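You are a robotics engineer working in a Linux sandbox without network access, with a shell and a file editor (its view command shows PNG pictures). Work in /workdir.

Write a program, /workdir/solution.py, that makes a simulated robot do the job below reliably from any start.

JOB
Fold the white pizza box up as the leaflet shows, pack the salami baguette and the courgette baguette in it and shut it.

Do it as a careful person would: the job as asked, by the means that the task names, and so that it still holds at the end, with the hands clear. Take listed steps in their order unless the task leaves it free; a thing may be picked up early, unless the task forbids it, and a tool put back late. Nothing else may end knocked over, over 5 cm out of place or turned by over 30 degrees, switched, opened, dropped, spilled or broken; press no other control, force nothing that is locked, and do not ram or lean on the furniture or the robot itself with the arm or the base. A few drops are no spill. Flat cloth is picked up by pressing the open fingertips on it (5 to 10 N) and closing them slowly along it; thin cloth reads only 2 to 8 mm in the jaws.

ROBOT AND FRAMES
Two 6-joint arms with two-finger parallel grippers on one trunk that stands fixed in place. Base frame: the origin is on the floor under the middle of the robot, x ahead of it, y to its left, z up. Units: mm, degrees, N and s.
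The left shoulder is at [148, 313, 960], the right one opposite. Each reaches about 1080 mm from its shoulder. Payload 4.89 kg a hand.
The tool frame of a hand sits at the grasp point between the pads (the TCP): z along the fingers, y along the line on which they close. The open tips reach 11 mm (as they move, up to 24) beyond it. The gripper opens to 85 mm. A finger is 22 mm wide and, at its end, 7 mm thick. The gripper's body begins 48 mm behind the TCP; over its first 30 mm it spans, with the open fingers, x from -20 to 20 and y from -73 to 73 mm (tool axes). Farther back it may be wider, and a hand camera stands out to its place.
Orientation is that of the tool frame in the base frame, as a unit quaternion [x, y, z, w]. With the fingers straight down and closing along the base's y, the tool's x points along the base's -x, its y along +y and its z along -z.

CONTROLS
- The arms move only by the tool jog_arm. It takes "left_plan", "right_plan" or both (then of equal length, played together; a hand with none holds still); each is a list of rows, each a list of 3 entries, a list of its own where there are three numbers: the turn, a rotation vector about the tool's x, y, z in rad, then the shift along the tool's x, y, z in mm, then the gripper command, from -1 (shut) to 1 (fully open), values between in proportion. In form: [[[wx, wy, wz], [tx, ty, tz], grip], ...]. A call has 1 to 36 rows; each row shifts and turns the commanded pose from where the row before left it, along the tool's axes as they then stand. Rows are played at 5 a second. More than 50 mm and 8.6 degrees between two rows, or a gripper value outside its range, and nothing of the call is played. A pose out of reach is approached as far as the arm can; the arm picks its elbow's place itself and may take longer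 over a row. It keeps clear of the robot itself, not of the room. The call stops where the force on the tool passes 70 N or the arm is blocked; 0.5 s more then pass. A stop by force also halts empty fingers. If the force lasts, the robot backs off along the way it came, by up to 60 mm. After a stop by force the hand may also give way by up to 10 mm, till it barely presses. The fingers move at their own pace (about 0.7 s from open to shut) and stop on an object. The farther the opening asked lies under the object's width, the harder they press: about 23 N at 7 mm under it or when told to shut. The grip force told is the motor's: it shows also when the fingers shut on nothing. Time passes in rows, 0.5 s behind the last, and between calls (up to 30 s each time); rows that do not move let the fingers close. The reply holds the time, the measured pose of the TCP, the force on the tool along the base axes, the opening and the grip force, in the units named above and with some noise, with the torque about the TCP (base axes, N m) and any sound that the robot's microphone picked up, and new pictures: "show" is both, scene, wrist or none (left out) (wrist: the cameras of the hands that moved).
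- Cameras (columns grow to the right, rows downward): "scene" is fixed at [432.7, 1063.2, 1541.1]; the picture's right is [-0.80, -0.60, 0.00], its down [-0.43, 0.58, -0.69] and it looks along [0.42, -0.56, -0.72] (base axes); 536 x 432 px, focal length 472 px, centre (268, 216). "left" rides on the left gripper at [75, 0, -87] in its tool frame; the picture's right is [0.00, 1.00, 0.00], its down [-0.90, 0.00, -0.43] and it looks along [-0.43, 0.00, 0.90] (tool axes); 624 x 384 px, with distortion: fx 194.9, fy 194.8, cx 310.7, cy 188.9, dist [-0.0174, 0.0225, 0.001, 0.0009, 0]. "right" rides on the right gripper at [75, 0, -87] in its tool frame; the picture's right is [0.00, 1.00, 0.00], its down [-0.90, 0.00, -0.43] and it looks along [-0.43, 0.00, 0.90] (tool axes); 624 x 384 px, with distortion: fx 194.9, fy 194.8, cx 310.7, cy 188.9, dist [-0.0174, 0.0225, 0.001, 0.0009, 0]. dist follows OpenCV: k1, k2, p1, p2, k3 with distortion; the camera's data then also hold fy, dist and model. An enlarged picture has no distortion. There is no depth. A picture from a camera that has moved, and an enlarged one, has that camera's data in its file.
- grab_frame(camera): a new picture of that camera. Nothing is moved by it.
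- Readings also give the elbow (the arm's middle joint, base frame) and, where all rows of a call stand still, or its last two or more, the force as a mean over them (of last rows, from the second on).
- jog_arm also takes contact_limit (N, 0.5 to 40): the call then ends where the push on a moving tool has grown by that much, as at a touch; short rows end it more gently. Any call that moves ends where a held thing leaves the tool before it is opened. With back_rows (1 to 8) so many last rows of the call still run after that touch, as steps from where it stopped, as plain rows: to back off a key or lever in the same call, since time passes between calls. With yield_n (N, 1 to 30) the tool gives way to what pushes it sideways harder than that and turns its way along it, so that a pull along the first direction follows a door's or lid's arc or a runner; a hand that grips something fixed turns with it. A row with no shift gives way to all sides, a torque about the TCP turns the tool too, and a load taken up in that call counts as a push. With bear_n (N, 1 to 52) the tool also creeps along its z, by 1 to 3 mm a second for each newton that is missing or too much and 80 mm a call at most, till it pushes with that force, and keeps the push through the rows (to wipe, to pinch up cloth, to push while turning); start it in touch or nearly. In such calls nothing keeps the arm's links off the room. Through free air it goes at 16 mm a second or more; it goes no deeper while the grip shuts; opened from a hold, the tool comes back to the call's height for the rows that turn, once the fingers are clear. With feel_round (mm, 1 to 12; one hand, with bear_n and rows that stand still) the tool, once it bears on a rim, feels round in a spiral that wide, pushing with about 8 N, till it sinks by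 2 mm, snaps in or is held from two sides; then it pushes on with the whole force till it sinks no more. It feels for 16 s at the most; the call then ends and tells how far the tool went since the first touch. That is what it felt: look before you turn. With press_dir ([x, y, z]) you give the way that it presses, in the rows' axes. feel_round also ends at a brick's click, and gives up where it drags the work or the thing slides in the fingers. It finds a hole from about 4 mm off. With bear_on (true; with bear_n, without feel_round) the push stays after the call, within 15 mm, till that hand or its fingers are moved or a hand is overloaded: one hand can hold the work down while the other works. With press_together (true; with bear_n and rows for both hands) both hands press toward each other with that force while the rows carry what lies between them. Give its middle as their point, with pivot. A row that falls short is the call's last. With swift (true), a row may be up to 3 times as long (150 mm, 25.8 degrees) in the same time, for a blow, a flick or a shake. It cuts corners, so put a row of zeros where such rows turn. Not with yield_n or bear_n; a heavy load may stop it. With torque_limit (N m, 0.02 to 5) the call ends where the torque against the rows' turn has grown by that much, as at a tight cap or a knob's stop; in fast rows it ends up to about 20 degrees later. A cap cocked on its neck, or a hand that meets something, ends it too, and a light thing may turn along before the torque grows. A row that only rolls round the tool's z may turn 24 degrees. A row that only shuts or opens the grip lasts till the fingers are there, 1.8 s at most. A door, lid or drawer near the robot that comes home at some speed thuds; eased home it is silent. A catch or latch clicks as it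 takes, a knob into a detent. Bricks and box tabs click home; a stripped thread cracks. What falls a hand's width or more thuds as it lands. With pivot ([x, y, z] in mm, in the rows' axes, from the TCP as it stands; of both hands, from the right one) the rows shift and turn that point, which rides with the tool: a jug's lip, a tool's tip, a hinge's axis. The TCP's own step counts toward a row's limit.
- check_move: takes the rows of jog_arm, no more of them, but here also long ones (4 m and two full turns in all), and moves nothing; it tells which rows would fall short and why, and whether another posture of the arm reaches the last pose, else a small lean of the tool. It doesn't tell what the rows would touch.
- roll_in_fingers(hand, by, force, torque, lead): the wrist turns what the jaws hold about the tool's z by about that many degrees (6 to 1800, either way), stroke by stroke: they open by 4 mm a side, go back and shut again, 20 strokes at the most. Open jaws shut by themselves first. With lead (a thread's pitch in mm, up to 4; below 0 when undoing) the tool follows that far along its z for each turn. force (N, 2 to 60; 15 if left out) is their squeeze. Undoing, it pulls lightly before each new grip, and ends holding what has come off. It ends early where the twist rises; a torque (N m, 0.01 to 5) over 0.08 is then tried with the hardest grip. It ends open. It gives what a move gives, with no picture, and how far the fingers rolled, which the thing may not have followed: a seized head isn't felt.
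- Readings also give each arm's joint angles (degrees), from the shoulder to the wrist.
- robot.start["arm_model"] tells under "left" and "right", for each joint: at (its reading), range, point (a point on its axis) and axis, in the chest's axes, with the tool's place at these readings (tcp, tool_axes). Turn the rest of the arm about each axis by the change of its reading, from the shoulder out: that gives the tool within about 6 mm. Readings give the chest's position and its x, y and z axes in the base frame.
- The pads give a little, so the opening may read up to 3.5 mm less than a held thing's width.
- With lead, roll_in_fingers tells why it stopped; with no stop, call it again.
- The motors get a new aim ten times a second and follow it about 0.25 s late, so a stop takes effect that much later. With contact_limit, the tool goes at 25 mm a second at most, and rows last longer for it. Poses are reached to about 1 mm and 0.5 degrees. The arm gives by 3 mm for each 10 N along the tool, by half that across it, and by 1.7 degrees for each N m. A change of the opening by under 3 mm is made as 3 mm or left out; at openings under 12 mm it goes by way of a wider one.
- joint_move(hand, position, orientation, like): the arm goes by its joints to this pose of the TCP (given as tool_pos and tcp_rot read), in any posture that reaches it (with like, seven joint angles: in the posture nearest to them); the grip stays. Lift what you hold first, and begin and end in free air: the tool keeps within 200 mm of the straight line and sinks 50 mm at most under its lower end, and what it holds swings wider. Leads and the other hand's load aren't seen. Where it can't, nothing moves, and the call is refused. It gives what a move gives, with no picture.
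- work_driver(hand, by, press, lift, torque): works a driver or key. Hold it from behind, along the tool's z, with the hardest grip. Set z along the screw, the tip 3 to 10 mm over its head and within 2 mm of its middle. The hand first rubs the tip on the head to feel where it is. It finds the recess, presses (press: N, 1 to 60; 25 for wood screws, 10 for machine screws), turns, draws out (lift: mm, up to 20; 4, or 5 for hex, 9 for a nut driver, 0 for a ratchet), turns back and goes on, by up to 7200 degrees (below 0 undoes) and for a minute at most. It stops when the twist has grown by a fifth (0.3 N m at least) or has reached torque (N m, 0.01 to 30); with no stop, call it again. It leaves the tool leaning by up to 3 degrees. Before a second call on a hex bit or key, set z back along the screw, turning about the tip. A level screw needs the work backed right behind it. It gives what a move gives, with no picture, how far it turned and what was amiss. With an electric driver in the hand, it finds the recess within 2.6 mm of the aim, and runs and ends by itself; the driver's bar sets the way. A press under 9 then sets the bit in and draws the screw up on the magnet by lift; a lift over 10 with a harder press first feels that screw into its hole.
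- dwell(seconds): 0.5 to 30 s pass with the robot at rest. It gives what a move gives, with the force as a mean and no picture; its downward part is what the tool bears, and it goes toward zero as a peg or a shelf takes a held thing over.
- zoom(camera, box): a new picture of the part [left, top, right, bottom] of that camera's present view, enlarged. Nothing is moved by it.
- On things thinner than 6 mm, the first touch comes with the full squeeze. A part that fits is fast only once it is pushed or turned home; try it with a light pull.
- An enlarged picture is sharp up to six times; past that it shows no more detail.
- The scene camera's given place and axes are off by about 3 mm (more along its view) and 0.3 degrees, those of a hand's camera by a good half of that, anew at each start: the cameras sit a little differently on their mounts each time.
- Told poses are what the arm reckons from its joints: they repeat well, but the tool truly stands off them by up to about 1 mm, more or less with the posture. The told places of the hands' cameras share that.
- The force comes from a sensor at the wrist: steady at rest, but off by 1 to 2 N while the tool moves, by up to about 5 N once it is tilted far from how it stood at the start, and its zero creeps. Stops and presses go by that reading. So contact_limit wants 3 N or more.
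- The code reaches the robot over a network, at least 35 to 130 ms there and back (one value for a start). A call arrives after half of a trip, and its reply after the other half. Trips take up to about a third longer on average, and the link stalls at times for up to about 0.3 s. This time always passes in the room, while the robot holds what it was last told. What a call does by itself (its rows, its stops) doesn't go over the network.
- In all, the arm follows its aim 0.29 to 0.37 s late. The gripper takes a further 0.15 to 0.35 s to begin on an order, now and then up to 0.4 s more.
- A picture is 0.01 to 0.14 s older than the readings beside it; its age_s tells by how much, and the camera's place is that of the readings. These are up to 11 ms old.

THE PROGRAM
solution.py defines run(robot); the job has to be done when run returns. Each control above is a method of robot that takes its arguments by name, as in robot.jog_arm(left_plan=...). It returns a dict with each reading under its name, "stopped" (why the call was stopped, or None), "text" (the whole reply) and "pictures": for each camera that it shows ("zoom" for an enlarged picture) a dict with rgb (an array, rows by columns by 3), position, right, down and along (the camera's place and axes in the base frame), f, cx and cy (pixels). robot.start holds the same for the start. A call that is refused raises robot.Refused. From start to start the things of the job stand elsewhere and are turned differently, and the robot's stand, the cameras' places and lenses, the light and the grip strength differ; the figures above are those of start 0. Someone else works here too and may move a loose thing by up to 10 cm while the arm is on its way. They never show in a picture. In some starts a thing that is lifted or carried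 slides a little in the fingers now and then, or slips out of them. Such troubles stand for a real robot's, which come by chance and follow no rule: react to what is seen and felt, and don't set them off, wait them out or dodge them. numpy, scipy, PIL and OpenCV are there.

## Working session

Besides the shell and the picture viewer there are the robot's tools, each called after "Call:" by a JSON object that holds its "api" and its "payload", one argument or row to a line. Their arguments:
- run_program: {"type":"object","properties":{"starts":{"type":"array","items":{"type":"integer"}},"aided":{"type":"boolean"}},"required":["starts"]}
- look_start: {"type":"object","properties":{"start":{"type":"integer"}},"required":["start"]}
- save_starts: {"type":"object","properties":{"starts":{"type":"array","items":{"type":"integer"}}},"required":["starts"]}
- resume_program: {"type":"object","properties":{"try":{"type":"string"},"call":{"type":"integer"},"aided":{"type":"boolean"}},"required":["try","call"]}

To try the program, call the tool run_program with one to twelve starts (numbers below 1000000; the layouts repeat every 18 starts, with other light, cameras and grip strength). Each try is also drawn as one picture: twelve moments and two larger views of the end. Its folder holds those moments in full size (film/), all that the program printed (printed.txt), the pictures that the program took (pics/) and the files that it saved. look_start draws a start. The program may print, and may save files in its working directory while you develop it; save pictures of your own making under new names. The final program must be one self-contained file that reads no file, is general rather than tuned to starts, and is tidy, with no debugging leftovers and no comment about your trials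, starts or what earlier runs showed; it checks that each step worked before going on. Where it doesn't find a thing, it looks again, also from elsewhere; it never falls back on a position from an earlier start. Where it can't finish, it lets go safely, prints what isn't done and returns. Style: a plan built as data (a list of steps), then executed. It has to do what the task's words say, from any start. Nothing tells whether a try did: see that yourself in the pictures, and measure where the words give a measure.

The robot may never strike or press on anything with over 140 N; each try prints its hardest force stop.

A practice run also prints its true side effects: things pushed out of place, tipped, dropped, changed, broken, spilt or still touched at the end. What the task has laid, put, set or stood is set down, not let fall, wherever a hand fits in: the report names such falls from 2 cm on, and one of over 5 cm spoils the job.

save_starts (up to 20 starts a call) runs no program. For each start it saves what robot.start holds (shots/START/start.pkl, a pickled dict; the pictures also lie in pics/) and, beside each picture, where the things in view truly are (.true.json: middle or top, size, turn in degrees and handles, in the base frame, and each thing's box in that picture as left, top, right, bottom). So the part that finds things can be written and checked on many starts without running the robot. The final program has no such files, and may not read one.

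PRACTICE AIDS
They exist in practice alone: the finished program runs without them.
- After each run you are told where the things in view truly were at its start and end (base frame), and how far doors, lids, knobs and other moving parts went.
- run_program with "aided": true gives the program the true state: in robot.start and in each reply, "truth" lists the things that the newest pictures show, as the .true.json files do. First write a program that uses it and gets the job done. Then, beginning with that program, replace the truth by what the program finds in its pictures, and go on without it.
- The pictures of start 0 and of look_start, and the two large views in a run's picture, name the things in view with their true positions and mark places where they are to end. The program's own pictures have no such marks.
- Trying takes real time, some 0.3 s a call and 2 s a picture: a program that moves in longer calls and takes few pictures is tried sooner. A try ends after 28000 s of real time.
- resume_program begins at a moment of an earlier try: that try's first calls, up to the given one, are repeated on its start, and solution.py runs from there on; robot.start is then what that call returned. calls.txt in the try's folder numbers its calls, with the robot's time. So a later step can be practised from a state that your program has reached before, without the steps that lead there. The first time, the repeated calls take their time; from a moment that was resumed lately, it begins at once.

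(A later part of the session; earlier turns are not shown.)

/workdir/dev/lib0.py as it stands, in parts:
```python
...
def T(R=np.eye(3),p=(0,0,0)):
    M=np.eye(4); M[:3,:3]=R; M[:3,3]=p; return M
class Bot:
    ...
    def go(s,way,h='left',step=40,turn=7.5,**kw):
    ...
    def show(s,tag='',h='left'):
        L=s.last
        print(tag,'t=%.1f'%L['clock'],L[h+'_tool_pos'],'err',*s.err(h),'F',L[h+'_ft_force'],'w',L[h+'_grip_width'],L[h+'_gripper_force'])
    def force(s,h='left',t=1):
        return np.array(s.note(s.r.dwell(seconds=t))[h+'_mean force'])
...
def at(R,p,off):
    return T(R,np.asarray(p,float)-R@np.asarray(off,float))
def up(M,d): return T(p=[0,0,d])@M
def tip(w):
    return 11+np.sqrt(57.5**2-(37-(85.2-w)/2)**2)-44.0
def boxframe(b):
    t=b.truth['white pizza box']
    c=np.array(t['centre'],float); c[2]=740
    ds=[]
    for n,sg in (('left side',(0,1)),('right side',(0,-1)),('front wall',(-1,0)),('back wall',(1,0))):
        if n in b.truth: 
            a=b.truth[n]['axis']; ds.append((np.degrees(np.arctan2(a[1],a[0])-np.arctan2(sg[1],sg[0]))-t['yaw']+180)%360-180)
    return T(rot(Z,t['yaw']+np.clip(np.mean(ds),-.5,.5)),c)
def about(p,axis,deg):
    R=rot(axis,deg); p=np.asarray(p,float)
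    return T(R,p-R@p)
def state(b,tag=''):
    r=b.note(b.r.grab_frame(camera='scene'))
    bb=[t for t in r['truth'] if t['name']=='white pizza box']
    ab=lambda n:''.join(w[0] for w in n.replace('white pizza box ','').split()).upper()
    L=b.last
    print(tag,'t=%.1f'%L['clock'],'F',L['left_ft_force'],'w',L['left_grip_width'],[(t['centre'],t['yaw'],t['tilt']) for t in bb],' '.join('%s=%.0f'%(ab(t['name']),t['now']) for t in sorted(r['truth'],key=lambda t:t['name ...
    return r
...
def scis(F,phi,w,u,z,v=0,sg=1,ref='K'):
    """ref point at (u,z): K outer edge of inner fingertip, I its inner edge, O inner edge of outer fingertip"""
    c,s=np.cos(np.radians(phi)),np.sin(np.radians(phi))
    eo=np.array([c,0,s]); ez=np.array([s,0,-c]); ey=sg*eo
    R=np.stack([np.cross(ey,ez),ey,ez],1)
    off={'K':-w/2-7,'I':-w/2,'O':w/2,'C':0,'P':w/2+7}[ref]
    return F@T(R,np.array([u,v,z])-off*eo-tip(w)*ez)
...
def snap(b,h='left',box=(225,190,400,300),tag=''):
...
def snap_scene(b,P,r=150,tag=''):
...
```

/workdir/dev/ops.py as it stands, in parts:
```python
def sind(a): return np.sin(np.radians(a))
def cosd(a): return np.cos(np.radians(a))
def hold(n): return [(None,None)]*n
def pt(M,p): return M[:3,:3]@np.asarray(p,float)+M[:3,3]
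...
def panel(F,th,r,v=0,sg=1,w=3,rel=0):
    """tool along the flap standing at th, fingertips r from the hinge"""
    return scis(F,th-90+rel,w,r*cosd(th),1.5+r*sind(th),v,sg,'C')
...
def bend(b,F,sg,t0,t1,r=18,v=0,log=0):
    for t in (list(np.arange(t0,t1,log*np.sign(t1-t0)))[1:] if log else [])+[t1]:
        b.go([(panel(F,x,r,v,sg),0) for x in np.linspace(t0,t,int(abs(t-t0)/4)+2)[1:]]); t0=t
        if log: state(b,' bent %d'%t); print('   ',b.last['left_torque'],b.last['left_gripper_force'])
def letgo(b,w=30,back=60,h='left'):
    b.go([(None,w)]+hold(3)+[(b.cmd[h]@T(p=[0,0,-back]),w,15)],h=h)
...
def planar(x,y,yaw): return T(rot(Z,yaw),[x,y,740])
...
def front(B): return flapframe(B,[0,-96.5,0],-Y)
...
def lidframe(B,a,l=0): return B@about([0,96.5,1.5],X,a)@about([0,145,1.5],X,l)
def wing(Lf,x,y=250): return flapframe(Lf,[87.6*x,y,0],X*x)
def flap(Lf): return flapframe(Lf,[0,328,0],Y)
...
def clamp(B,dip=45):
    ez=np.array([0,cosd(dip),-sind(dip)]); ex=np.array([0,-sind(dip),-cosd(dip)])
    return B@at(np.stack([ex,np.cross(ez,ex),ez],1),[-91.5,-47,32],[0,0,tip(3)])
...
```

Call:
{"api": "resume_program", "payload": {
  "try": "028_start15",
  "call": 182,
  "aided": true
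}}

```text
start 15: the program ran to its end; ended at 586 s after 45 calls; force stops 0; side effects: snack box left side is still touched; picture: runs/030_start15/film.png
truly, at the start (base frame, mm): white pizza box middle [757.0, 511.0, 741.0], turned -10.0 degrees; salami baguette middle [891.0, 214.0, 763.0], turned 115.0 degrees; white pizza box inside top [757.0, 513.0, 743.0], turned -10.0 degrees; courgette baguette middle [804.0, 182.0, 763.0], turned 107.0 degrees; white pizza box left side middle [643.0, 531.0, 741.0], turned to 0.0 degrees (shut 90.0, open 0.0); white pizza box left front ear middle [622.0, 411.0, 741.0], turned to -0.0 degrees (shut 90.0, open 0.0); white pizza box left back ear middle [664.0, 650.0, 741.0], turned to 0.0 degrees (shut 90.0, open 0.0); white pizza box front wall middle [736.0, 392.0, 741.0], turned to -0.0 degrees (shut 90.0, open 0.0); white pizza box back wall middle [778.0, 630.0, 741.0], turned to -0.0 degrees (shut 90.0, open 0.0); white pizza box wall top middle [731.0, 365.0, 741.0], turned to -0.0 degrees (shut 90.0, open 0.0); white pizza box left lid wing middle [694.0, 766.0, 741.0], turned to 0.0 degrees (shut 90.0, open 0.0); white pizza box inner wall middle [727.0, 339.0, 741.0], turned to 0.0 degrees (shut 90.0, open 0.0); white pizza box lid middle [798.0, 744.0, 741.0], turned to 0.0 degrees (shut 90.0, open 0.0)
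truly, at the end (base frame, mm): white pizza box middle [674.0, 449.0, 742.0], turned 0.0 degrees; salami baguette middle [891.0, 214.0, 763.0], turned 115.0 degrees; white pizza box inside top [674.0, 451.0, 743.0], turned 0.0 degrees; courgette baguette middle [804.0, 182.0, 763.0], turned 107.0 degrees; white pizza box left side middle [582.0, 450.0, 766.0], turned to 89.7 degrees (shut 90.0, open 0.0); white pizza box wall top middle [673.0, 356.0, 790.0], turned to 91.4 degrees (shut 90.0, open 0.0); white pizza box inner wall middle [673.0, 360.0, 766.0], turned to 87.8 degrees (shut 90.0, open 0.0); white pizza box front wall middle [673.0, 353.0, 766.0], turned to 89.4 degrees (shut 90.0, open 0.0); white pizza box left back ear middle [610.0, 543.0, 766.0], turned to 90.4 degrees (shut 90.0, open 0.0); white pizza box right side middle [765.0, 449.0, 766.0], turned to 89.6 degrees (shut 90.0, open 0.0); white pizza box left lid wing middle [582.0, 687.0, 773.0], turned to 72.5 degrees (shut 90.0, open 0.0); white pizza box back wall middle [674.0, 570.0, 744.0], turned to 6.2 degrees (shut 90.0, open 0.0); white pizza box right back ear middle [739.0, 542.0, 766.0], turned to 90.3 degrees (shut 90.0, open 0.0); white pizza box lid middle [675.0, 685.0, 755.0], turned to -0.7 degrees (shut 90.0, open 0.0); white pizza box lid flap middle [675.0, 795.0, 766.0], turned to 0.4 degrees (shut 90.0, open 0.0); white pizza box right lid wing middle [781.0, 688.0, 756.0], turned to 0.1 degrees (shut 90.0, open 0.0)
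truly, parts that move: white pizza box left side turns from 90 (shut) to 0 (open) degrees: 0 at the start, 0 to 91.6 on the way, 89.7 at the end; white pizza box left front ear turns from 90 (shut) to 0 (open) degrees: -0 at the start, -0 to -0 on the way, -0 at the end; white pizza box left back ear turns from 90 (shut) to 0 (open) degrees: 0 at the start, 0 to 90.4 on the way, 90.4 at the end; white pizza box front wall turns from 90 (shut) to 0 (open) degrees: -0 at the start, -0 to 90.6 on the way, 89.4 at the end; white pizza box back wall turns from 90 (shut) to 0 (open) degrees: -0 at the start, -0.7 to 65.7 on the way, 6.2 at the end; white pizza box wall top turns from 90 (shut) to 0 (open) degrees: -0 at the start, -0 to 93.5 on the way, 91.4 at the end; white pizza box left lid wing turns from 90 (shut) to 0 (open) degrees: 0 at the start, 0 to 140 on the way, 72.5 at the end; white pizza box inner wall turns from 90 (shut) to 0 (open) degrees: 0 at the start, 0 to 125.2 on the way, 87.8 at the end
6, -2.3, 1.1] w 2.8 33.4
lid 60 t=547.3 F [-0.4, 4.2, 3.0] w 3.2 [([674.0, 448.0, 742.0], 0.0, 0)] BW=55 FW=89 IW=88 LBE=90 LLW=39 LS=90 L=12 RBE=90 RS=90 WT=91
 t=547.3 [548.0, 583.7, 889.4] err [-1.7, 0.6, -2.4] [-0.3, -0.9, -0.5] F [-0.4, 4.2, 3.0] w 3.2 33.8
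 t=547.3 [581.1, 385.0, 788.7] err [0.6, -0.8, -0.5] [0.1, 0.2, 0.0] F [0.6, -2.5, -0.5] w 2.8 33.5
SHORT ([-1.0, 51.1, 2.8], [-0.7, 11.6, -14.9]) [-23.4, 53.9, 0.0, 138.4, 274.3, 106.3, 12.7]
lid 88 t=548.9 F [-1.3, 3.7, 4.3] w 3.2 [([674.0, 448.0, 742.0], 0.0, 0)] BW=65 FW=89 IW=88 LBE=90 LLW=40 LS=90 L=11 RBE=90 RS=90 WT=91
 t=548.9 [548.7, 559.3, 894.1] err [0.0, 0.0, 0.0] [-0.0, -0.0, 0.0] F [-1.3, 3.7, 4.3] w 3.2 33.9
 t=548.9 [581.3, 385.2, 788.8] err [0.8, -0.6, -0.4] [0.1, 0.2, 0.1] F [0.8, -2.2, -0.7] w 2.8 33.5
SHORT ([-0.3, -77.3, 24.2], [-0.6, -21.7, 24.6]) [-22.6, 53.8, 0.0, 138.1, 273.9, 107.5, 12.0]
lid 45 t=550.5 F [-2.3, 3.3, 4.2] w 3.2 [([674.0, 448.0, 742.0], -1.0, 0)] BW=66 FW=89 IW=88 LBE=90 LLW=40 LS=90 L=11 RBE=90 RS=90 WT=91
 t=550.5 [549.4, 557.1, 894.9] err [0.0, 0.0, 0.0] [0.0, -0.0, -0.0] F [-2.3, 3.3, 4.2] w 3.2 33.4
 t=550.5 [581.2, 385.5, 789.0] err [0.7, -0.3, -0.2] [0.2, 0.2, 0.2] F [1.2, -1.4, -0.8] w 2.8 33.4
lid 0 t=554.5 F [-2.5, 1.6, 14.0] w 3.9 [([675.0, 447.0, 742.0], -1.0, 0)] FW=89 IW=88 LBE=90 LLW=33 LS=90 RBE=90 RS=90 WT=91
 t=554.5 [549.0, 698.7, 772.5] err [-0.7, -1.3, 1.8] [0.1, 0.3, 0.5] F [-2.5, 1.6, 14.0] w 3.9 34.3
 t=554.5 [581.0, 385.2, 789.1] err [0.5, -0.6, -0.1] [0.3, 0.5, 0.3] F [1.3, -2.7, -0.5] w 2.8 33.9
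bent t=560.5 F [9.0, 2.7, 16.8] w 3.2 [([672.0, 450.0, 744.0], 1.0, 2)] FW=89 IW=88 LBE=90 LLW=140 LS=92 RBE=90 RS=90 WT=91
 t=560.5 [621.2, 698.4, 776.3] err [4.2, -1.6, 3.3] [-1.2, -0.1, 0.1] F [9.0, 2.7, 16.8] w 3.2 33.5
 upright t=563.7 F [-1.4, 0.8, -0.8] w 39.1 [([676.0, 446.0, 742.0], -2.0, 0)] FW=89 IW=88 LBE=90 LLW=90 LS=90 RBE=90 RS=90 WT=91
 t=563.7 [618.1, 698.0, 772.4] err [-0.4, -2.0, -4.4] [-1.0, 0.3, 0.6] F [-1.4, 0.8, -0.8] w 39.1 1.1
 top t=578.3 F [-3.6, 1.4, 3.2] w 39.6 [([677.0, 445.0, 742.0], -3.0, 0)] FW=89 IW=88 LBE=90 LLW=90 LS=90 RBE=90 RS=90 WT=91
 t=578.3 [622.7, 698.1, 766.2] err [-0.9, -1.9, -3.6] [-1.1, 0.3, 0.6] F [-3.6, 1.4, 3.2] w 39.6 2.1
 back t=581.1 F [0.2, 0.0, -1.0] w 39.1 [([675.0, 448.0, 742.0], -1.0, 0)] BW=5 FW=89 IW=88 LBE=90 LLW=90 LS=90 L=-1 RBE=90 RS=90 WT=91
free t=585.7 F [0.5, 1.1, -0.9] w 38.9 [([674.0, 449.0, 742.0], 0.0, 0)] BW=6 FW=89 IW=88 LBE=90 LLW=72 LS=90 L=-1 RBE=90 RS=90 WT=91
```

```bash
cd /workdir; sed -n 1,20p runs/030_start15/printed.txt | cut -c1-200
```

```text
start t=502.0 F [1.4, 1.8, 8.9] w 11.5 [([661.0, 526.0, 742.0], -30.0, 1)] BW=-1 FW=91 IW=125 LBE=90 LLW=1 LS=89 RBE=90 RS=89 WT=48
shifted t=505.1 F [-2.0, 2.2, 6.6] w 10.8 [([708.0, 500.0, 742.0], -29.0, 0)] FW=90 IW=122 LBE=90 LLW=1 LS=89 RBE=90 RS=89 WT=53
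STOPPED stopped in row 26 (left hand): the held thing left the tool; the commanded pose is now the
pressed t=512.8 F [2.5, 1.2, -1.6] w 9.7 [([708.0, 500.0, 742.0], -29.0, 0)] FW=90 IW=88 LBE=90 LS=90 RBE=90 RS=90 WT=93
 t=512.8 [613.6, 434.0, 806.9] err [1.1, 1.7, 24.9] [0.1, -2.7, -0.5] F [-0.9, 3.5, 39.5] w 0.0 28.4
right up t=516.8 F [0.5, 0.8, 0.4] w 9.7 [([708.0, 500.0, 742.0], -29.0, 0)] FW=90 IW=87 LBE=90 LS=90 RBE=90 RS=90 WT=94
carried t=524.7 F [0.8, 0.5, -1.0] w 30.4 [([672.0, 450.0, 742.0], 0.0, 0)] FW=89 IW=88 LBE=90 LLW=1 LS=90 RBE=90 RS=90 WT=91
clamp t=533.1 [581.0, 386.1, 788.8] err [0.5, 0.3, -0.4] [-0.1, 0.2, -0.0] F [-1.3, -0.5, 0.2] w 3.2 33.9
clamped t=533.1 F [0.5, 0.5, -0.5] w 30.4 [([673.0, 450.0, 742.0], 0.0, 0)] FW=89 IW=88 LBE=90 LLW=1 LS=90 RBE=90 RS=90 WT=91
gripped t=542.1 F [1.7, 1.1, 2.8] w 6.0 [([675.0, 448.0, 742.0], -1.0, 0)] BW=1 FW=89 IW=88 LBE=90 LLW=23 LS=90 L=-1 RBE=90 RS=90 WT=91
lid 30 t=544.8 F [0.5, 3.8, 0.1] w 3.2 [([674.0, 448.0, 742.0], 0.0, 0)] BW=23 FW=89 IW=88 LBE=90 LLW=38 LS=90 L=14 RBE=90 RS=90 WT=91
 t=544.8 [548.5, 653.4, 850.0] err [-1.2, 0.1, -3.4] [-0.2, -0.7, -0.3] F [0.5, 3.8, 0.1] w 3.2 33.5
 t=544.8 [581.3, 385.0, 789.7] err [0.8, -0.8, 0.5] [0.1, 0.2, 0.0] F [-0.6, -2.3, 1.1] w 2.8 33.4
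lid 60 t=547.3 F [-0.4, 4.2, 3.0] w 3.2 [([674.0, 448.0, 742.0], 0.0, 0)] BW=55 FW=89 IW=88 LBE=90 LLW=39 LS=90 L=12 RBE=90 RS=90 WT=91
 t=547.3 [548.0, 583.7, 889.4] err [-1.7, 0.6, -2.4] [-0.3, -0.9, -0.5] F [-0.4, 4.2, 3.0] w 3.2 33.8
 t=547.3 [581.1, 385.0, 788.7] err [0.6, -0.8, -0.5] [0.1, 0.2, 0.0] F [0.6, -2.5, -0.5] w 2.8 33.5
SHORT ([-1.0, 51.1, 2.8], [-0.7, 11.6, -14.9]) [-23.4, 53.9, 0.0, 138.4, 274.3, 106.3, 12.7]
lid 88 t=548.9 F [-1.3, 3.7, 4.3] w 3.2 [([674.0, 448.0, 742.0], 0.0, 0)] BW=65 FW=89 IW=88 LBE=90 LLW=40 LS=90 L=11 RBE=90 RS=90 WT=91
 t=548.9 [548.7, 559.3, 894.1] err [0.0, 0.0, 0.0] [-0.0, -0.0, 0.0] F [-1.3, 3.7, 4.3] w 3.2 33.9
 t=548.9 [581.3, 385.2, 788.8] err [0.8, -0.6, -0.4] [0.1, 0.2, 0.1] F [0.8, -2.2, -0.7] w 2.8 33.5
```

```bash
cd /workdir; ls runs | tail -3; tail -8 runs/030_start15/calls.txt; grep -n "" runs/030_start15/calls.txt | sed -n '183,228p' | cut -d: -f2 | tr '\n' ';'
```

```text
028_start15
029_start15
030_start15
220 578.3 s dwell
221 578.5 s grab_frame
222 578.6 s zoom
223 581.1 s jog_arm
224 581.2 s grab_frame
225 585.7 s jog_arm
226 585.8 s grab_frame
227 585.9 s zoom
183 502.2 s grab_frame;184 505.1 s jog_arm;185 505.3 s grab_frame;186 511.3 s jog_arm;187 512.8 s jog_arm;188 512.9 s grab_frame;189 516.8 s jog_arm;190 517.0 s grab_frame;191 518.6 s jog_arm;192 521.9 s jog_arm;193 524.7 s jog_arm;194 524.8 s grab_frame;195 526.1 s jog_arm;196 528.3 s jog_arm;197 533.1 s jog_arm;198 533.2 s grab_frame;199 538.1 s jog_arm;200 538.2 s zoom;201 542.1 s jog_arm;202 542.3 s grab_frame;203 542.5 s zoom;204 544.8 s jog_arm;205 545.1 s grab_frame;206 547.3 s jog_arm;207 547.5 s grab_frame;208 548.9 s jog_arm;209 549.0 s grab_frame;210 549.3 s zoom;211 550.5 s jog_arm;212 550.6 s grab_frame;213 554.5 s jog_arm;214 554.6 s grab_frame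;215 560.5 s jog_arm;216 560.6 s grab_frame;217 563.7 s jog_arm;218 563.8 s grab_frame;219 565.6 s jog_arm;220 578.3 s dwell;221 578.5 s grab_frame;222 578.6 s zoom;223 581.1 s jog_arm;224 581.2 s grab_frame;225 585.7 s jog_arm;226 585.8 s grab_frame;227 585.9 s zoom;
```

View /workdir/runs/030_start15/shots.png

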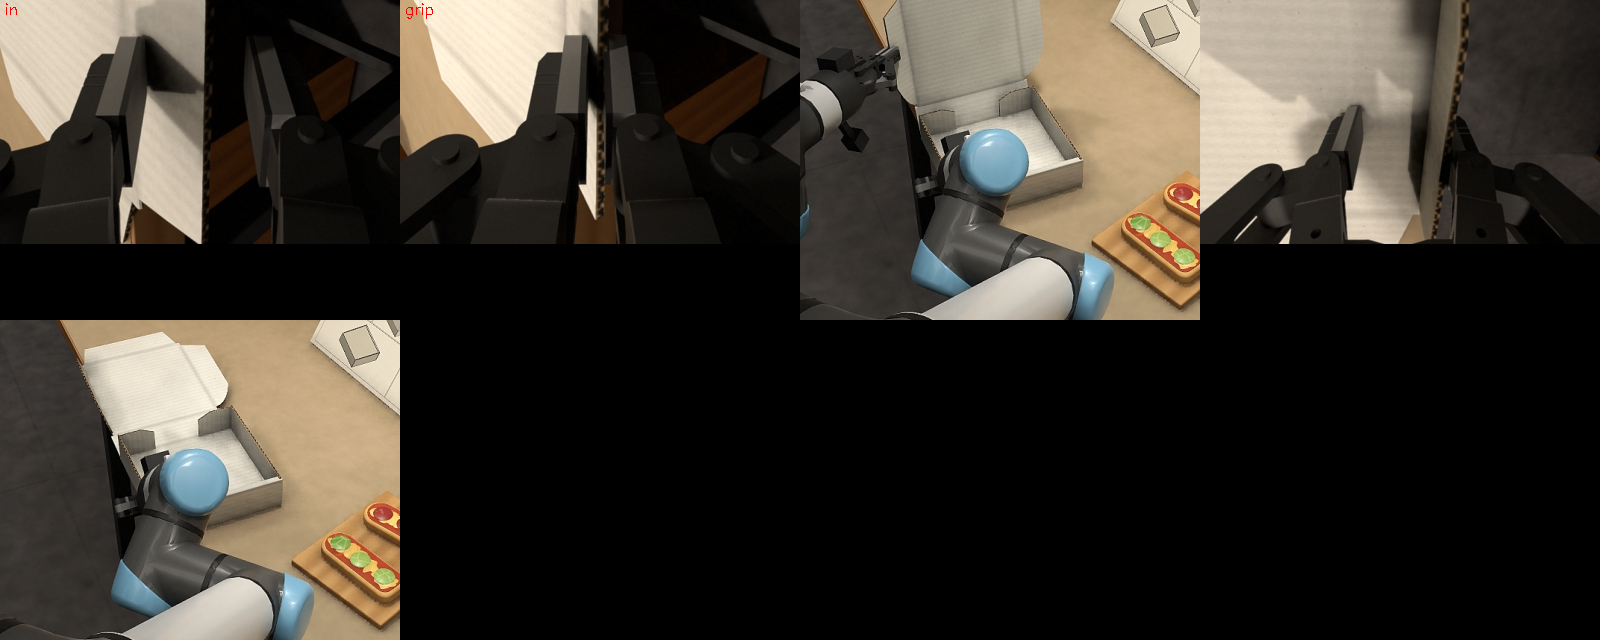

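```bash
cd /workdir; cat >> dev/ops.py <<'EOF'
def tilted(M,g,w=3):
    return M@about([0,0,tip(w)],Y,g)
def raise_lid(b,B,g=25,top=88):
    sg=1; r=19; t=40; L=39; F=wing(B,-1,265)
    def S(th,w): return tilted(scis(F,t-90,w,r*cosd(th)-1.5*sind(th),1.5+r*sind(th)+1.5*cosd(th),0,sg,'I'),g,w)
    M=S(0,34)
    b.go([(up(M,50)@T(p=[0,0,-40]),34),(up(M,2)@T(p=[0,0,-30]),34),(up(M,2),34,10)]+[(S(th,w),w) for th,w in zip(np.linspace(0,t,8),np.linspace(30,3,8))]+[(None,0)]+hold(4)); state(b,'gripped'); b.show()
    P=lambda a,l:tilted(panel(wing(lidframe(B,a,l),-1,265),t,r,0,sg),g)
    b.go([(P(a,min(a/2,10)),0) for a in np.linspace(0,top,24)[1:]]); state(b,'up'); b.show(); print(b.last['left_joint angles'])
    b.go([(P(a,np.interp(a,[48,top],[3,10])),0) for a in np.linspace(top,48,10)[1:]]); letgo(b); state(b,'raised')
def fold(b,Ff,sg,L,r,top,wait,t=45,a0=55,a1=15,a2=22):
    def S(F,th,w): return scis(F,t-90,w,r*cosd(th)-1.5*sind(th),1.5+r*sind(th)+1.5*cosd(th),0,sg,'I')
    w=(L+8-r)/sind(t); R=S(Ff(a1),0,w)[:3,:3]
    Q=lambda a:at(R,pt(Ff(a),[r,0,3]),[0,-sg*w/2,tip(w)])
    b.go([(up(Q(a0),30),w)]+[(Q(a),w) for a in np.linspace(a0,a1,9)]); state(b,' down'); b.show(); snap(b,tag='down')
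    F=Ff(a1)
    b.go([(S(F,th,x),x) for th,x in zip(np.linspace(0,t,8),np.linspace((L-r)*sind(t)+3,3,8))]+[(None,0)]+hold(4)); state(b,' gripped'); b.show(); snap(b,tag='grip')
    b.go([(panel(Ff(a),th,r,0,sg),0) for th,a in zip(np.linspace(t,top,28),np.linspace(a1,a2,28))]); b.force(t=wait); state(b,' top'); b.show(); snap(b,tag='top')
    bend(b,Ff(a2),sg,top,92,r=r); letgo(b,w=20); state(b,'folded')
def slide(b,B,d):
    b.go([(T(p=d)@b.cmd['right'],None,10)],h='right'); return T(p=d)@B
EOF
cat > dev/e23.py <<'EOF'
def run(robot):
    b=Bot(robot); b.grip['right']=0; state(b,'start')
    b.go([(up(b.cmd['left'],80),None)])
    B=boxframe(b); C=clamp(B)
    b.go([(T(p=[-60,200,0])@b.cmd['left'],None)])
    b.go([(up(C,60)@T(p=[0,0,-40]),30),(up(C,30),30),(C,30,10),(C,0)]+hold(4),h='right'); b.show('clamp','right'); state(b,'clamped')
    B=slide(b,B,[20,50,0])
    raise_lid(b,B)
    fold(b,lambda a:wing(lidframe(B,a),-1,260),1,39,24,152,12,a0=62)
    B=slide(b,B,[-50,0,0])
    b.go([(up(b.cmd['left'],120),None)])
    fold(b,lambda a:wing(lidframe(B,a),1,260),-1,39,24,152,12,t=50)
    b.go([(up(b.cmd['left'],150),None)])
    fold(b,lambda a:flap(lidframe(B,a)),1,42,26,153,12)
    snap_scene(b,B[:3,3],300)
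EOF
cat dev/lib0.py dev/ops.py dev/e23.py > solution.py; python3 - <<'EOF'
exec(open('/workdir/solution.py').read())
B=planar(692,500,0)
for n,F,sg in (('near',wing(B,-1),1),('far',wing(B,1),-1),('flap',flap(B),1),('flap',flap(B),-1),('front',front(B),-1)):
    M=scis(F,-45,30,24,3,0,sg,'I'); print(n,sg,np.round(M[:3,0],2),np.round(M[:3,2],2), np.round(tilted(M,25)[:3,2],2), np.round(pt(M,[0,-sg*15,tip(30)])-pt(F,[24,0,3]),2))
EOF
```

```text
near 1 [ 0. -1.  0.] [ 0.71  0.   -0.71] [ 0.64 -0.42 -0.64] [0. 0. 0.]
far -1 [ 0. -1.  0.] [-0.71  0.   -0.71] [-0.64 -0.42 -0.64] [0. 0. 0.]
flap 1 [-1.  0.  0.] [ 0.   -0.71 -0.71] [-0.42 -0.64 -0.64] [0. 0. 0.]
flap -1 [1. 0. 0.] [ 0.   -0.71 -0.71] [ 0.42 -0.64 -0.64] [0. 0. 0.]
front -1 [-1.  0.  0.] [ 0.    0.71 -0.71] [-0.42  0.64 -0.64] [0. 0. 0.]
```

Call:
{"api": "resume_program", "payload": {
  "try": "030_start15",
  "call": 194,
  "aided": true
}}

```text
start 15: the program ran to its end; ended at 662 s after 56 calls; force stops 0; side effects: snack box left side is still touched; snack box left back ear is still touched; picture: runs/031_start15/film.png
truly, at the start (base frame, mm): white pizza box middle [757.0, 511.0, 741.0], turned -10.0 degrees; salami baguette middle [891.0, 214.0, 763.0], turned 115.0 degrees; white pizza box inside top [757.0, 513.0, 743.0], turned -10.0 degrees; courgette baguette middle [804.0, 182.0, 763.0], turned 107.0 degrees; white pizza box left side middle [643.0, 531.0, 741.0], turned to 0.0 degrees (shut 90.0, open 0.0); white pizza box left front ear middle [622.0, 411.0, 741.0], turned to -0.0 degrees (shut 90.0, open 0.0); white pizza box left back ear middle [664.0, 650.0, 741.0], turned to 0.0 degrees (shut 90.0, open 0.0); white pizza box front wall middle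 [736.0, 392.0, 741.0], turned to -0.0 degrees (shut 90.0, open 0.0); white pizza box back wall middle [778.0, 630.0, 741.0], turned to -0.0 degrees (shut 90.0, open 0.0); white pizza box wall top middle [731.0, 365.0, 741.0], turned to -0.0 degrees (shut 90.0, open 0.0); white pizza box left lid wing middle [694.0, 766.0, 741.0], turned to 0.0 degrees (shut 90.0, open 0.0); white pizza box inner wall middle [727.0, 339.0, 741.0], turned to 0.0 degrees (shut 90.0, open 0.0); white pizza box lid middle [798.0, 744.0, 741.0], turned to 0.0 degrees (shut 90.0, open 0.0)
truly, at the end (base frame, mm): white pizza box middle [648.0, 491.0, 749.0], turned -1.0 degrees; salami baguette middle [891.0, 214.0, 763.0], turned 115.0 degrees; white pizza box inside top [648.0, 493.0, 751.0], turned -1.0 degrees; courgette baguette middle [804.0, 182.0, 763.0], turned 107.0 degrees; white pizza box lid middle [645.0, 718.0, 799.0], turned to 3.3 degrees (shut 90.0, open 0.0); white pizza box left side middle [555.0, 493.0, 759.0], turned to 91.6 degrees (shut 90.0, open 0.0); white pizza box lid flap middle [638.0, 798.0, 852.0], turned to 81.2 degrees (shut 90.0, open 0.0); white pizza box wall top middle [639.0, 398.0, 796.0], turned to 91.3 degrees (shut 90.0, open 0.0); white pizza box inner wall middle [642.0, 402.0, 773.0], turned to 87.8 degrees (shut 90.0, open 0.0); white pizza box front wall middle [642.0, 394.0, 773.0], turned to 89.4 degrees (shut 90.0, open 0.0); white pizza box right lid wing middle [749.0, 719.0, 817.0], turned to 0.4 degrees (shut 90.0, open 0.0); white pizza box left lid wing middle [556.0, 716.0, 804.0], turned to 89.2 degrees (shut 90.0, open 0.0); white pizza box left back ear middle [583.0, 581.0, 762.0], turned to 99.7 degrees (shut 90.0, open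 0.0); white pizza box back wall middle [649.0, 611.0, 757.0], turned to 18.9 degrees (shut 90.0, open 0.0); white pizza box right back ear middle [710.0, 583.0, 784.0], turned to 90.3 degrees (shut 90.0, open 0.0); white pizza box right side middle [735.0, 489.0, 788.0], turned to 89.6 degrees (shut 90.0, open 0.0)
truly, parts that move: white pizza box left side turns from 90 (shut) to 0 (open) degrees: 0 at the start, 0 to 91.6 on the way, 91.6 at the end; white pizza box left front ear turns from 90 (shut) to 0 (open) degrees: -0 at the start, -0 to -0 on the way, -0 at the end; white pizza box left back ear turns from 90 (shut) to 0 (open) degrees: 0 at the start, 0 to 99.7 on the way, 99.7 at the end; white pizza box front wall turns from 90 (shut) to 0 (open) degrees: -0 at the start, -0 to 90.6 on the way, 89.4 at the end; white pizza box back wall turns from 90 (shut) to 0 (open) degrees: -0 at the start, -0.7 to 84.9 on the way, 18.9 at the end; white pizza box wall top turns from 90 (shut) to 0 (open) degrees: -0 at the start, -0 to 93.5 on the way, 91.3 at the end; white pizza box left lid wing turns from 90 (shut) to 0 (open) degrees: 0 at the start, 0 to 149.5 on the way, 89.2 at the end; white pizza box inner wall turns from 90 (shut) to 0 (open) degrees: 0 at the start, 0 to 125.2 on the way, 87.8 at the end
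LS=90 L=1 RBE=90 RS=90 WT=91
 t=581.5 [649.7, 739.0, 824.2] err [2.6, -0.6, 0.4] [0.7, -0.3, 0.4] F [-0.4, -0.2, -1.9] w 3.2 33.6
folded t=589.0 F [0.6, 0.3, -1.1] w 20.0 [([692.0, 500.0, 742.0], 0.0, 0)] BW=21 FW=89 IW=88 LBE=90 LLW=89 LS=90 L=-1 RBE=90 RS=90 WT=91
SHORT ([-8.6, -65.1, 127.0], [2.2, -0.4, -0.2]) [-22.8, 74.0, 0.0, 3.9, 45.6, 115.6, 79.9]
 down t=595.0 F [0.5, -0.1, -1.4] w 28.8 [([642.0, 499.0, 742.0], 0.0, 0)] BW=21 FW=89 IW=88 LBE=90 LLW=89 LS=90 L=-1 RBE=90 RS=90 WT=91
 t=595.0 [771.7, 686.7, 920.5] err [0.0, 0.0, 0.0] [-0.0, -0.0, -0.0] F [0.5, -0.1, -1.4] w 28.8 0.0
NOTE left hand out of reach, approached as far as the arm can row 4 (row 4: joint 3 at its end (1 is at the shoulder); short by 35.0 mm and 1.0 degrees)
 gripped t=597.2 F [0.3, 0.1, -1.4] w 14.5 [([642.0, 500.0, 742.0], 0.0, 0)] BW=21 FW=89 IW=88 LBE=90 LLW=89 LS=90 L=-1 RBE=90 RS=90 WT=91
 t=597.2 [771.1, 733.8, 829.5] err [10.4, -11.0, 9.9] [0.9, -0.4, 0.2] F [0.3, 0.1, -1.4] w 14.5 0.0
 top t=617.3 F [1.5, 1.0, 0.4] w 0.0 [([642.0, 500.0, 742.0], 0.0, 0)] BW=21 FW=89 IW=88 LBE=90 LLW=89 LS=90 L=-1 RBE=90 RS=90 WT=91
 t=617.3 [697.8, 729.1, 832.2] err [10.9, -10.5, 8.4] [0.7, 0.1, 0.2] F [1.5, 1.0, 0.4] w 0.0 30.7
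folded t=624.9 F [0.8, 0.8, -0.6] w 20.0 [([642.0, 500.0, 742.0], 0.0, 0)] BW=21 FW=89 IW=88 LBE=90 LLW=89 LS=90 L=-1 RBE=90 RS=90 WT=91
 down t=632.2 F [2.0, 1.6, -0.1] w 34.0 [([642.0, 500.0, 742.0], 0.0, 0)] BW=19 FW=89 IW=88 LBE=90 LLW=89 LS=90 L=-2 RBE=90 RS=90 WT=91
 t=632.2 [654.0, 860.8, 829.1] err [12.0, -10.4, 7.8] [-0.1, -0.2, 1.0] F [2.0, 1.6, -0.1] w 34.0 0.0
 gripped t=636.5 F [3.8, 10.6, 2.8] w 3.2 [([642.0, 497.0, 742.0], 0.0, 0)] BW=18 FW=89 IW=88 LBE=90 LLW=89 LS=90 LF=43 RBE=90 RS=90 WT=91
 t=636.5 [654.8, 838.1, 855.6] err [12.8, -7.2, 10.6] [-0.8, -0.8, 0.8] F [3.8, 10.6, 2.8] w 3.2 33.3
STOPPED stopped in row 28 (left hand): the arm was blocked; the commanded pose is now the measured
 top t=656.0 F [4.0, -2.2, -4.7] w 3.2 [([649.0, 495.0, 747.0], -1.0, 5)] BW=16 FW=89 IW=88 LBE=89 LS=92 L=11 LF=136 RBE=90 RS=90 WT=91
 t=656.0 [656.1, 753.9, 855.9] err [1.2, -0.2, 0.4] [0.4, 0.3, -0.9] F [4.0, -2.2, -4.7] w 3.2 34.2
STOPPED stopped in row 3 (left hand): the arm was blocked; the commanded pose is now the measured 
SHORT ([-1.0, 34.2, -7.3], [-0.6, -0.2, 1.2]) [-20.6, 55.5, 0.0, 99.1, 209.2, 153.8, -52.8]
folded t=661.6 F [0.1, 0.1, -1.8] w 20.0 [([648.0, 491.0, 750.0], -1.0, 9)] BW=19 FW=89 IW=88 LBE=100 LS=92 L=3 LF=81 RBE=90 RS=90 WT=91
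```

```bash
cd /workdir; sed -n 1,22p runs/031_start15/printed.txt | cut -c1-200
```

```text
start t=524.8 F [1.0, 0.6, -1.0] w 30.4 [([672.0, 450.0, 742.0], 0.0, 0)] FW=89 IW=88 LBE=90 LLW=1 LS=90 RBE=90 RS=90 WT=91
clamp t=533.1 [580.4, 385.7, 789.2] err [-0.1, -0.1, -0.0] [-0.0, 0.0, 0.1] F [-1.3, -0.4, 0.1] w 3.2 33.8
clamped t=533.1 F [0.2, 0.5, -0.5] w 30.4 [([673.0, 450.0, 742.0], 0.0, 0)] FW=89 IW=88 LBE=90 LLW=1 LS=90 RBE=90 RS=90 WT=91
gripped t=542.7 F [-1.2, 4.3, 1.7] w 5.5 [([695.0, 497.0, 742.0], -2.0, 0)] FW=89 IW=88 LBE=90 LLW=29 LS=90 RBE=90 RS=90 WT=91
 t=542.7 [573.5, 775.7, 769.2] err [0.6, 0.4, 1.3] [-0.2, 0.4, 0.6] F [-1.2, 4.3, 1.7] w 5.5 20.5
up t=548.3 F [-5.2, 1.4, 1.7] w 3.2 [([696.0, 497.0, 742.0], -2.0, 0)] BW=85 FW=89 IW=88 LBE=90 LLW=40 LS=89 L=12 RBE=90 RS=90 WT=91
 t=548.3 [573.1, 552.9, 916.7] err [0.2, -1.0, 1.4] [0.0, -0.3, -0.0] F [-5.2, 1.4, 1.7] w 3.2 18.4
[-19.4, 38.0, 0.0, 139.0, 246.0, 111.6, 1.5]
raised t=554.1 F [1.2, 1.2, 0.4] w 29.9 [([693.0, 499.0, 742.0], 0.0, 0)] BW=23 FW=89 IW=88 LBE=90 LLW=20 LS=90 L=-2 RBE=90 RS=90 WT=91
 down t=557.7 F [1.1, 1.0, 1.4] w 32.9 [([693.0, 500.0, 742.0], 0.0, 0)] BW=14 FW=89 IW=88 LBE=90 LLW=19 LS=90 L=-3 RBE=90 RS=90 WT=91
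 t=557.7 [553.6, 752.1, 791.1] err [1.3, -0.6, 0.9] [-0.3, 0.2, 0.2] F [1.1, 1.0, 1.4] w 32.9 0.1
 gripped t=561.9 F [1.3, 2.5, 1.3] w 3.2 [([693.0, 499.0, 742.0], -1.0, 0)] BW=16 FW=89 IW=88 LBE=90 LLW=43 LS=90 L=-2 RBE=90 RS=90 WT=91
 t=561.9 [572.0, 745.0, 817.3] err [1.8, -0.6, 0.5] [0.2, 0.3, 0.1] F [1.3, 2.5, 1.3] w 3.2 33.8
 top t=581.5 F [-0.4, -0.2, -1.9] w 3.2 [([692.0, 500.0, 742.0], 0.0, 0)] BW=20 FW=89 IW=88 LBE=90 LLW=150 LS=90 L=1 RBE=90 RS=90 WT=91
 t=581.5 [649.7, 739.0, 824.2] err [2.6, -0.6, 0.4] [0.7, -0.3, 0.4] F [-0.4, -0.2, -1.9] w 3.2 33.6
folded t=589.0 F [0.6, 0.3, -1.1] w 20.0 [([692.0, 500.0, 742.0], 0.0, 0)] BW=21 FW=89 IW=88 LBE=90 LLW=89 LS=90 L=-1 RBE=90 RS=90 WT=91
SHORT ([-8.6, -65.1, 127.0], [2.2, -0.4, -0.2]) [-22.8, 74.0, 0.0, 3.9, 45.6, 115.6, 79.9]
 down t=595.0 F [0.5, -0.1, -1.4] w 28.8 [([642.0, 499.0, 742.0], 0.0, 0)] BW=21 FW=89 IW=88 LBE=90 LLW=89 LS=90 L=-1 RBE=90 RS=90 WT=91
 t=595.0 [771.7, 686.7, 920.5] err [0.0, 0.0, 0.0] [-0.0, -0.0, -0.0] F [0.5, -0.1, -1.4] w 28.8 0.0
NOTE left hand out of reach, approached as far as the arm can row 4 (row 4: joint 3 at its end (1 is at the shoulder); short by 35.0 mm and 1.0 degrees)
 gripped t=597.2 F [0.3, 0.1, -1.4] w 14.5 [([642.0, 500.0, 742.0], 0.0, 0)] BW=21 FW=89 IW=88 LBE=90 LLW=89 LS=90 L=-1 RBE=90 RS=90 WT=91
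 t=597.2 [771.1, 733.8, 829.5] err [10.4, -11.0, 9.9] [0.9, -0.4, 0.2] F [0.3, 0.1, -1.4] w 14.5 0.0
```

View /workdir/runs/031_start15/shots.png

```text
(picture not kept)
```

```bash
cd /workdir; cat dev/kin.py; python3 - <<'EOF'
import pickle
s=pickle.load(open('/workdir/shots/15/start.pkl','rb'))
print([k for k in s])
import json
for h in('left','right'):
    print(h); m=s['arm_model'][h]
    for k,v in (m.items() if isinstance(m,dict) else enumerate(m)): print(' ',k,v)
EOF
```

```text
import numpy as np, pickle
from scipy.spatial.transform import Rotation as Rot
exec(open('/workdir/dev/lib0.py').read())
S0=pickle.load(open('/workdir/shots/0/start.pkl','rb'))
IDX=[0,1,3,4,5,6]
class Arm:
    def __init__(s,h):
        m=S0['arm_model'][h]
        s.at=np.array(m['at'])[IDX]; s.P=np.array(m['point'])[IDX]+[0,0,960]; s.A=np.array(m['axis'])[IDX]
        s.rng=np.array(m['range'])[IDX]
        s.M=T(np.array(m['tool_axes']).T,np.array(m['tcp'])+[0,0,960])
    def fk(s,q):
        G=np.eye(4); P=[];A=[]
        for i in range(6):
            P.append(G[:3,:3]@s.P[i]+G[:3,3]); A.append(G[:3,:3]@s.A[i])
            G=G@about(s.P[i],s.A[i],q[i]-s.at[i])
        return G@s.M,np.array(P),np.array(A)
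    def ik(s,M,q=None,it=60):
        q=s.at.copy() if q is None else np.array(q,float)
        for _ in range(it):
            C,P,A=s.fk(q)
            e=np.r_[M[:3,3]-C[:3,3],200*Rot.from_matrix(M[:3,:3]@C[:3,:3].T).as_rotvec()]
            if np.linalg.norm(e)<.05: break
            J=np.vstack([np.cross(A,C[:3,3]-P).T,200*A.T])
            dq=J.T@np.linalg.solve(J@J.T+25*np.eye(6),e)
            dq*=min(1,.25/np.abs(dq).max())
            q=np.clip(q+np.degrees(dq),s.rng[:,0],s.rng[:,1])
        return q,np.linalg.norm(e)
['stopped', 'text', 'clock', 'left_tool_pos', 'left_tcp_rot', 'left_ft_force', 'left_torque', 'left_grip_width', 'left_gripper_force', 'left_joint angles', 'left_elbow', 'right_tool_pos', 'right_tcp_rot', 'right_ft_force', 'right_torque', 'right_grip_width', 'right_gripper_force', 'right_joint angles', 'right_elbow', 'chest position', 'chest axes', 'pictures', 'arm_model']
left
  at [-31.65, -2.31, 0.0, 110.92, 108.65, 90.01, -31.69]
  range [[-170.0, 170.0], [-95.0, 112.0], [0.0, 0.0], [2.0, 164.0], [-66.0, 273.0], [-170.0, 170.0], [-175.0, 175.0]]
  point [[60.0, 420.0, 0.0], [132.4, 302.5, 0.0], [132.4, 302.5, 0.0], [49.1, 405.0, 424.7], [365.3, 600.0, 299.5], [432.0, 491.9, 299.5], [517.1, 544.4, 199.6]]
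  axis [[0.0, 0.0, -1.0], [-0.5248, 0.8512, 0.0], [0.0, 0.0, 0.0], [-0.5248, 0.8512, 0.0], [0.5248, -0.8512, 0.0], [0.8512, 0.5248, 0.0007], [-0.0005, -0.0005, 1.0]]
  slides [False, False, False, False, False, False, False]
  tcp [517.2, 544.5, 57.6]
  tool_axes [[-1.0, 0.0006, -0.0005], [0.0006, 1.0, 0.0005], [0.0005, 0.0005, -1.0]]
right
  at [-27.64, -18.21, 0.0, 114.66, 96.39, 90.0, -27.75]
  range [[-170.0, 170.0], [-95.0, 112.0], [0.0, 0.0], [2.0, 164.0], [-66.0, 273.0], [-170.0, 170.0], [-175.0, 175.0]]
  point [[60.0, -420.0, 0.0], [124.0, -297.7, 0.0], [124.0, -297.7, 0.0], [-54.4, -352.2, 403.7], [290.7, -532.9, 359.7], [349.6, -420.4, 359.7], [438.1, -466.7, 259.6]]
  axis [[0.0, 0.0, 1.0], [0.4639, 0.8859, 0.0], [0.0, 0.0, 0.0], [0.4639, 0.8859, 0.0], [-0.4639, -0.8859, 0.0], [-0.8859, 0.4639, 0.0011], [-0.001, 0.0005, -1.0]]
  slides [False, False, False, False, False, False, False]
  tcp [437.9, -466.7, 117.5]
  tool_axes [[-1.0, -0.0019, 0.001], [-0.0019, 1.0, 0.0005], [-0.001, 0.0005, -1.0]]
```

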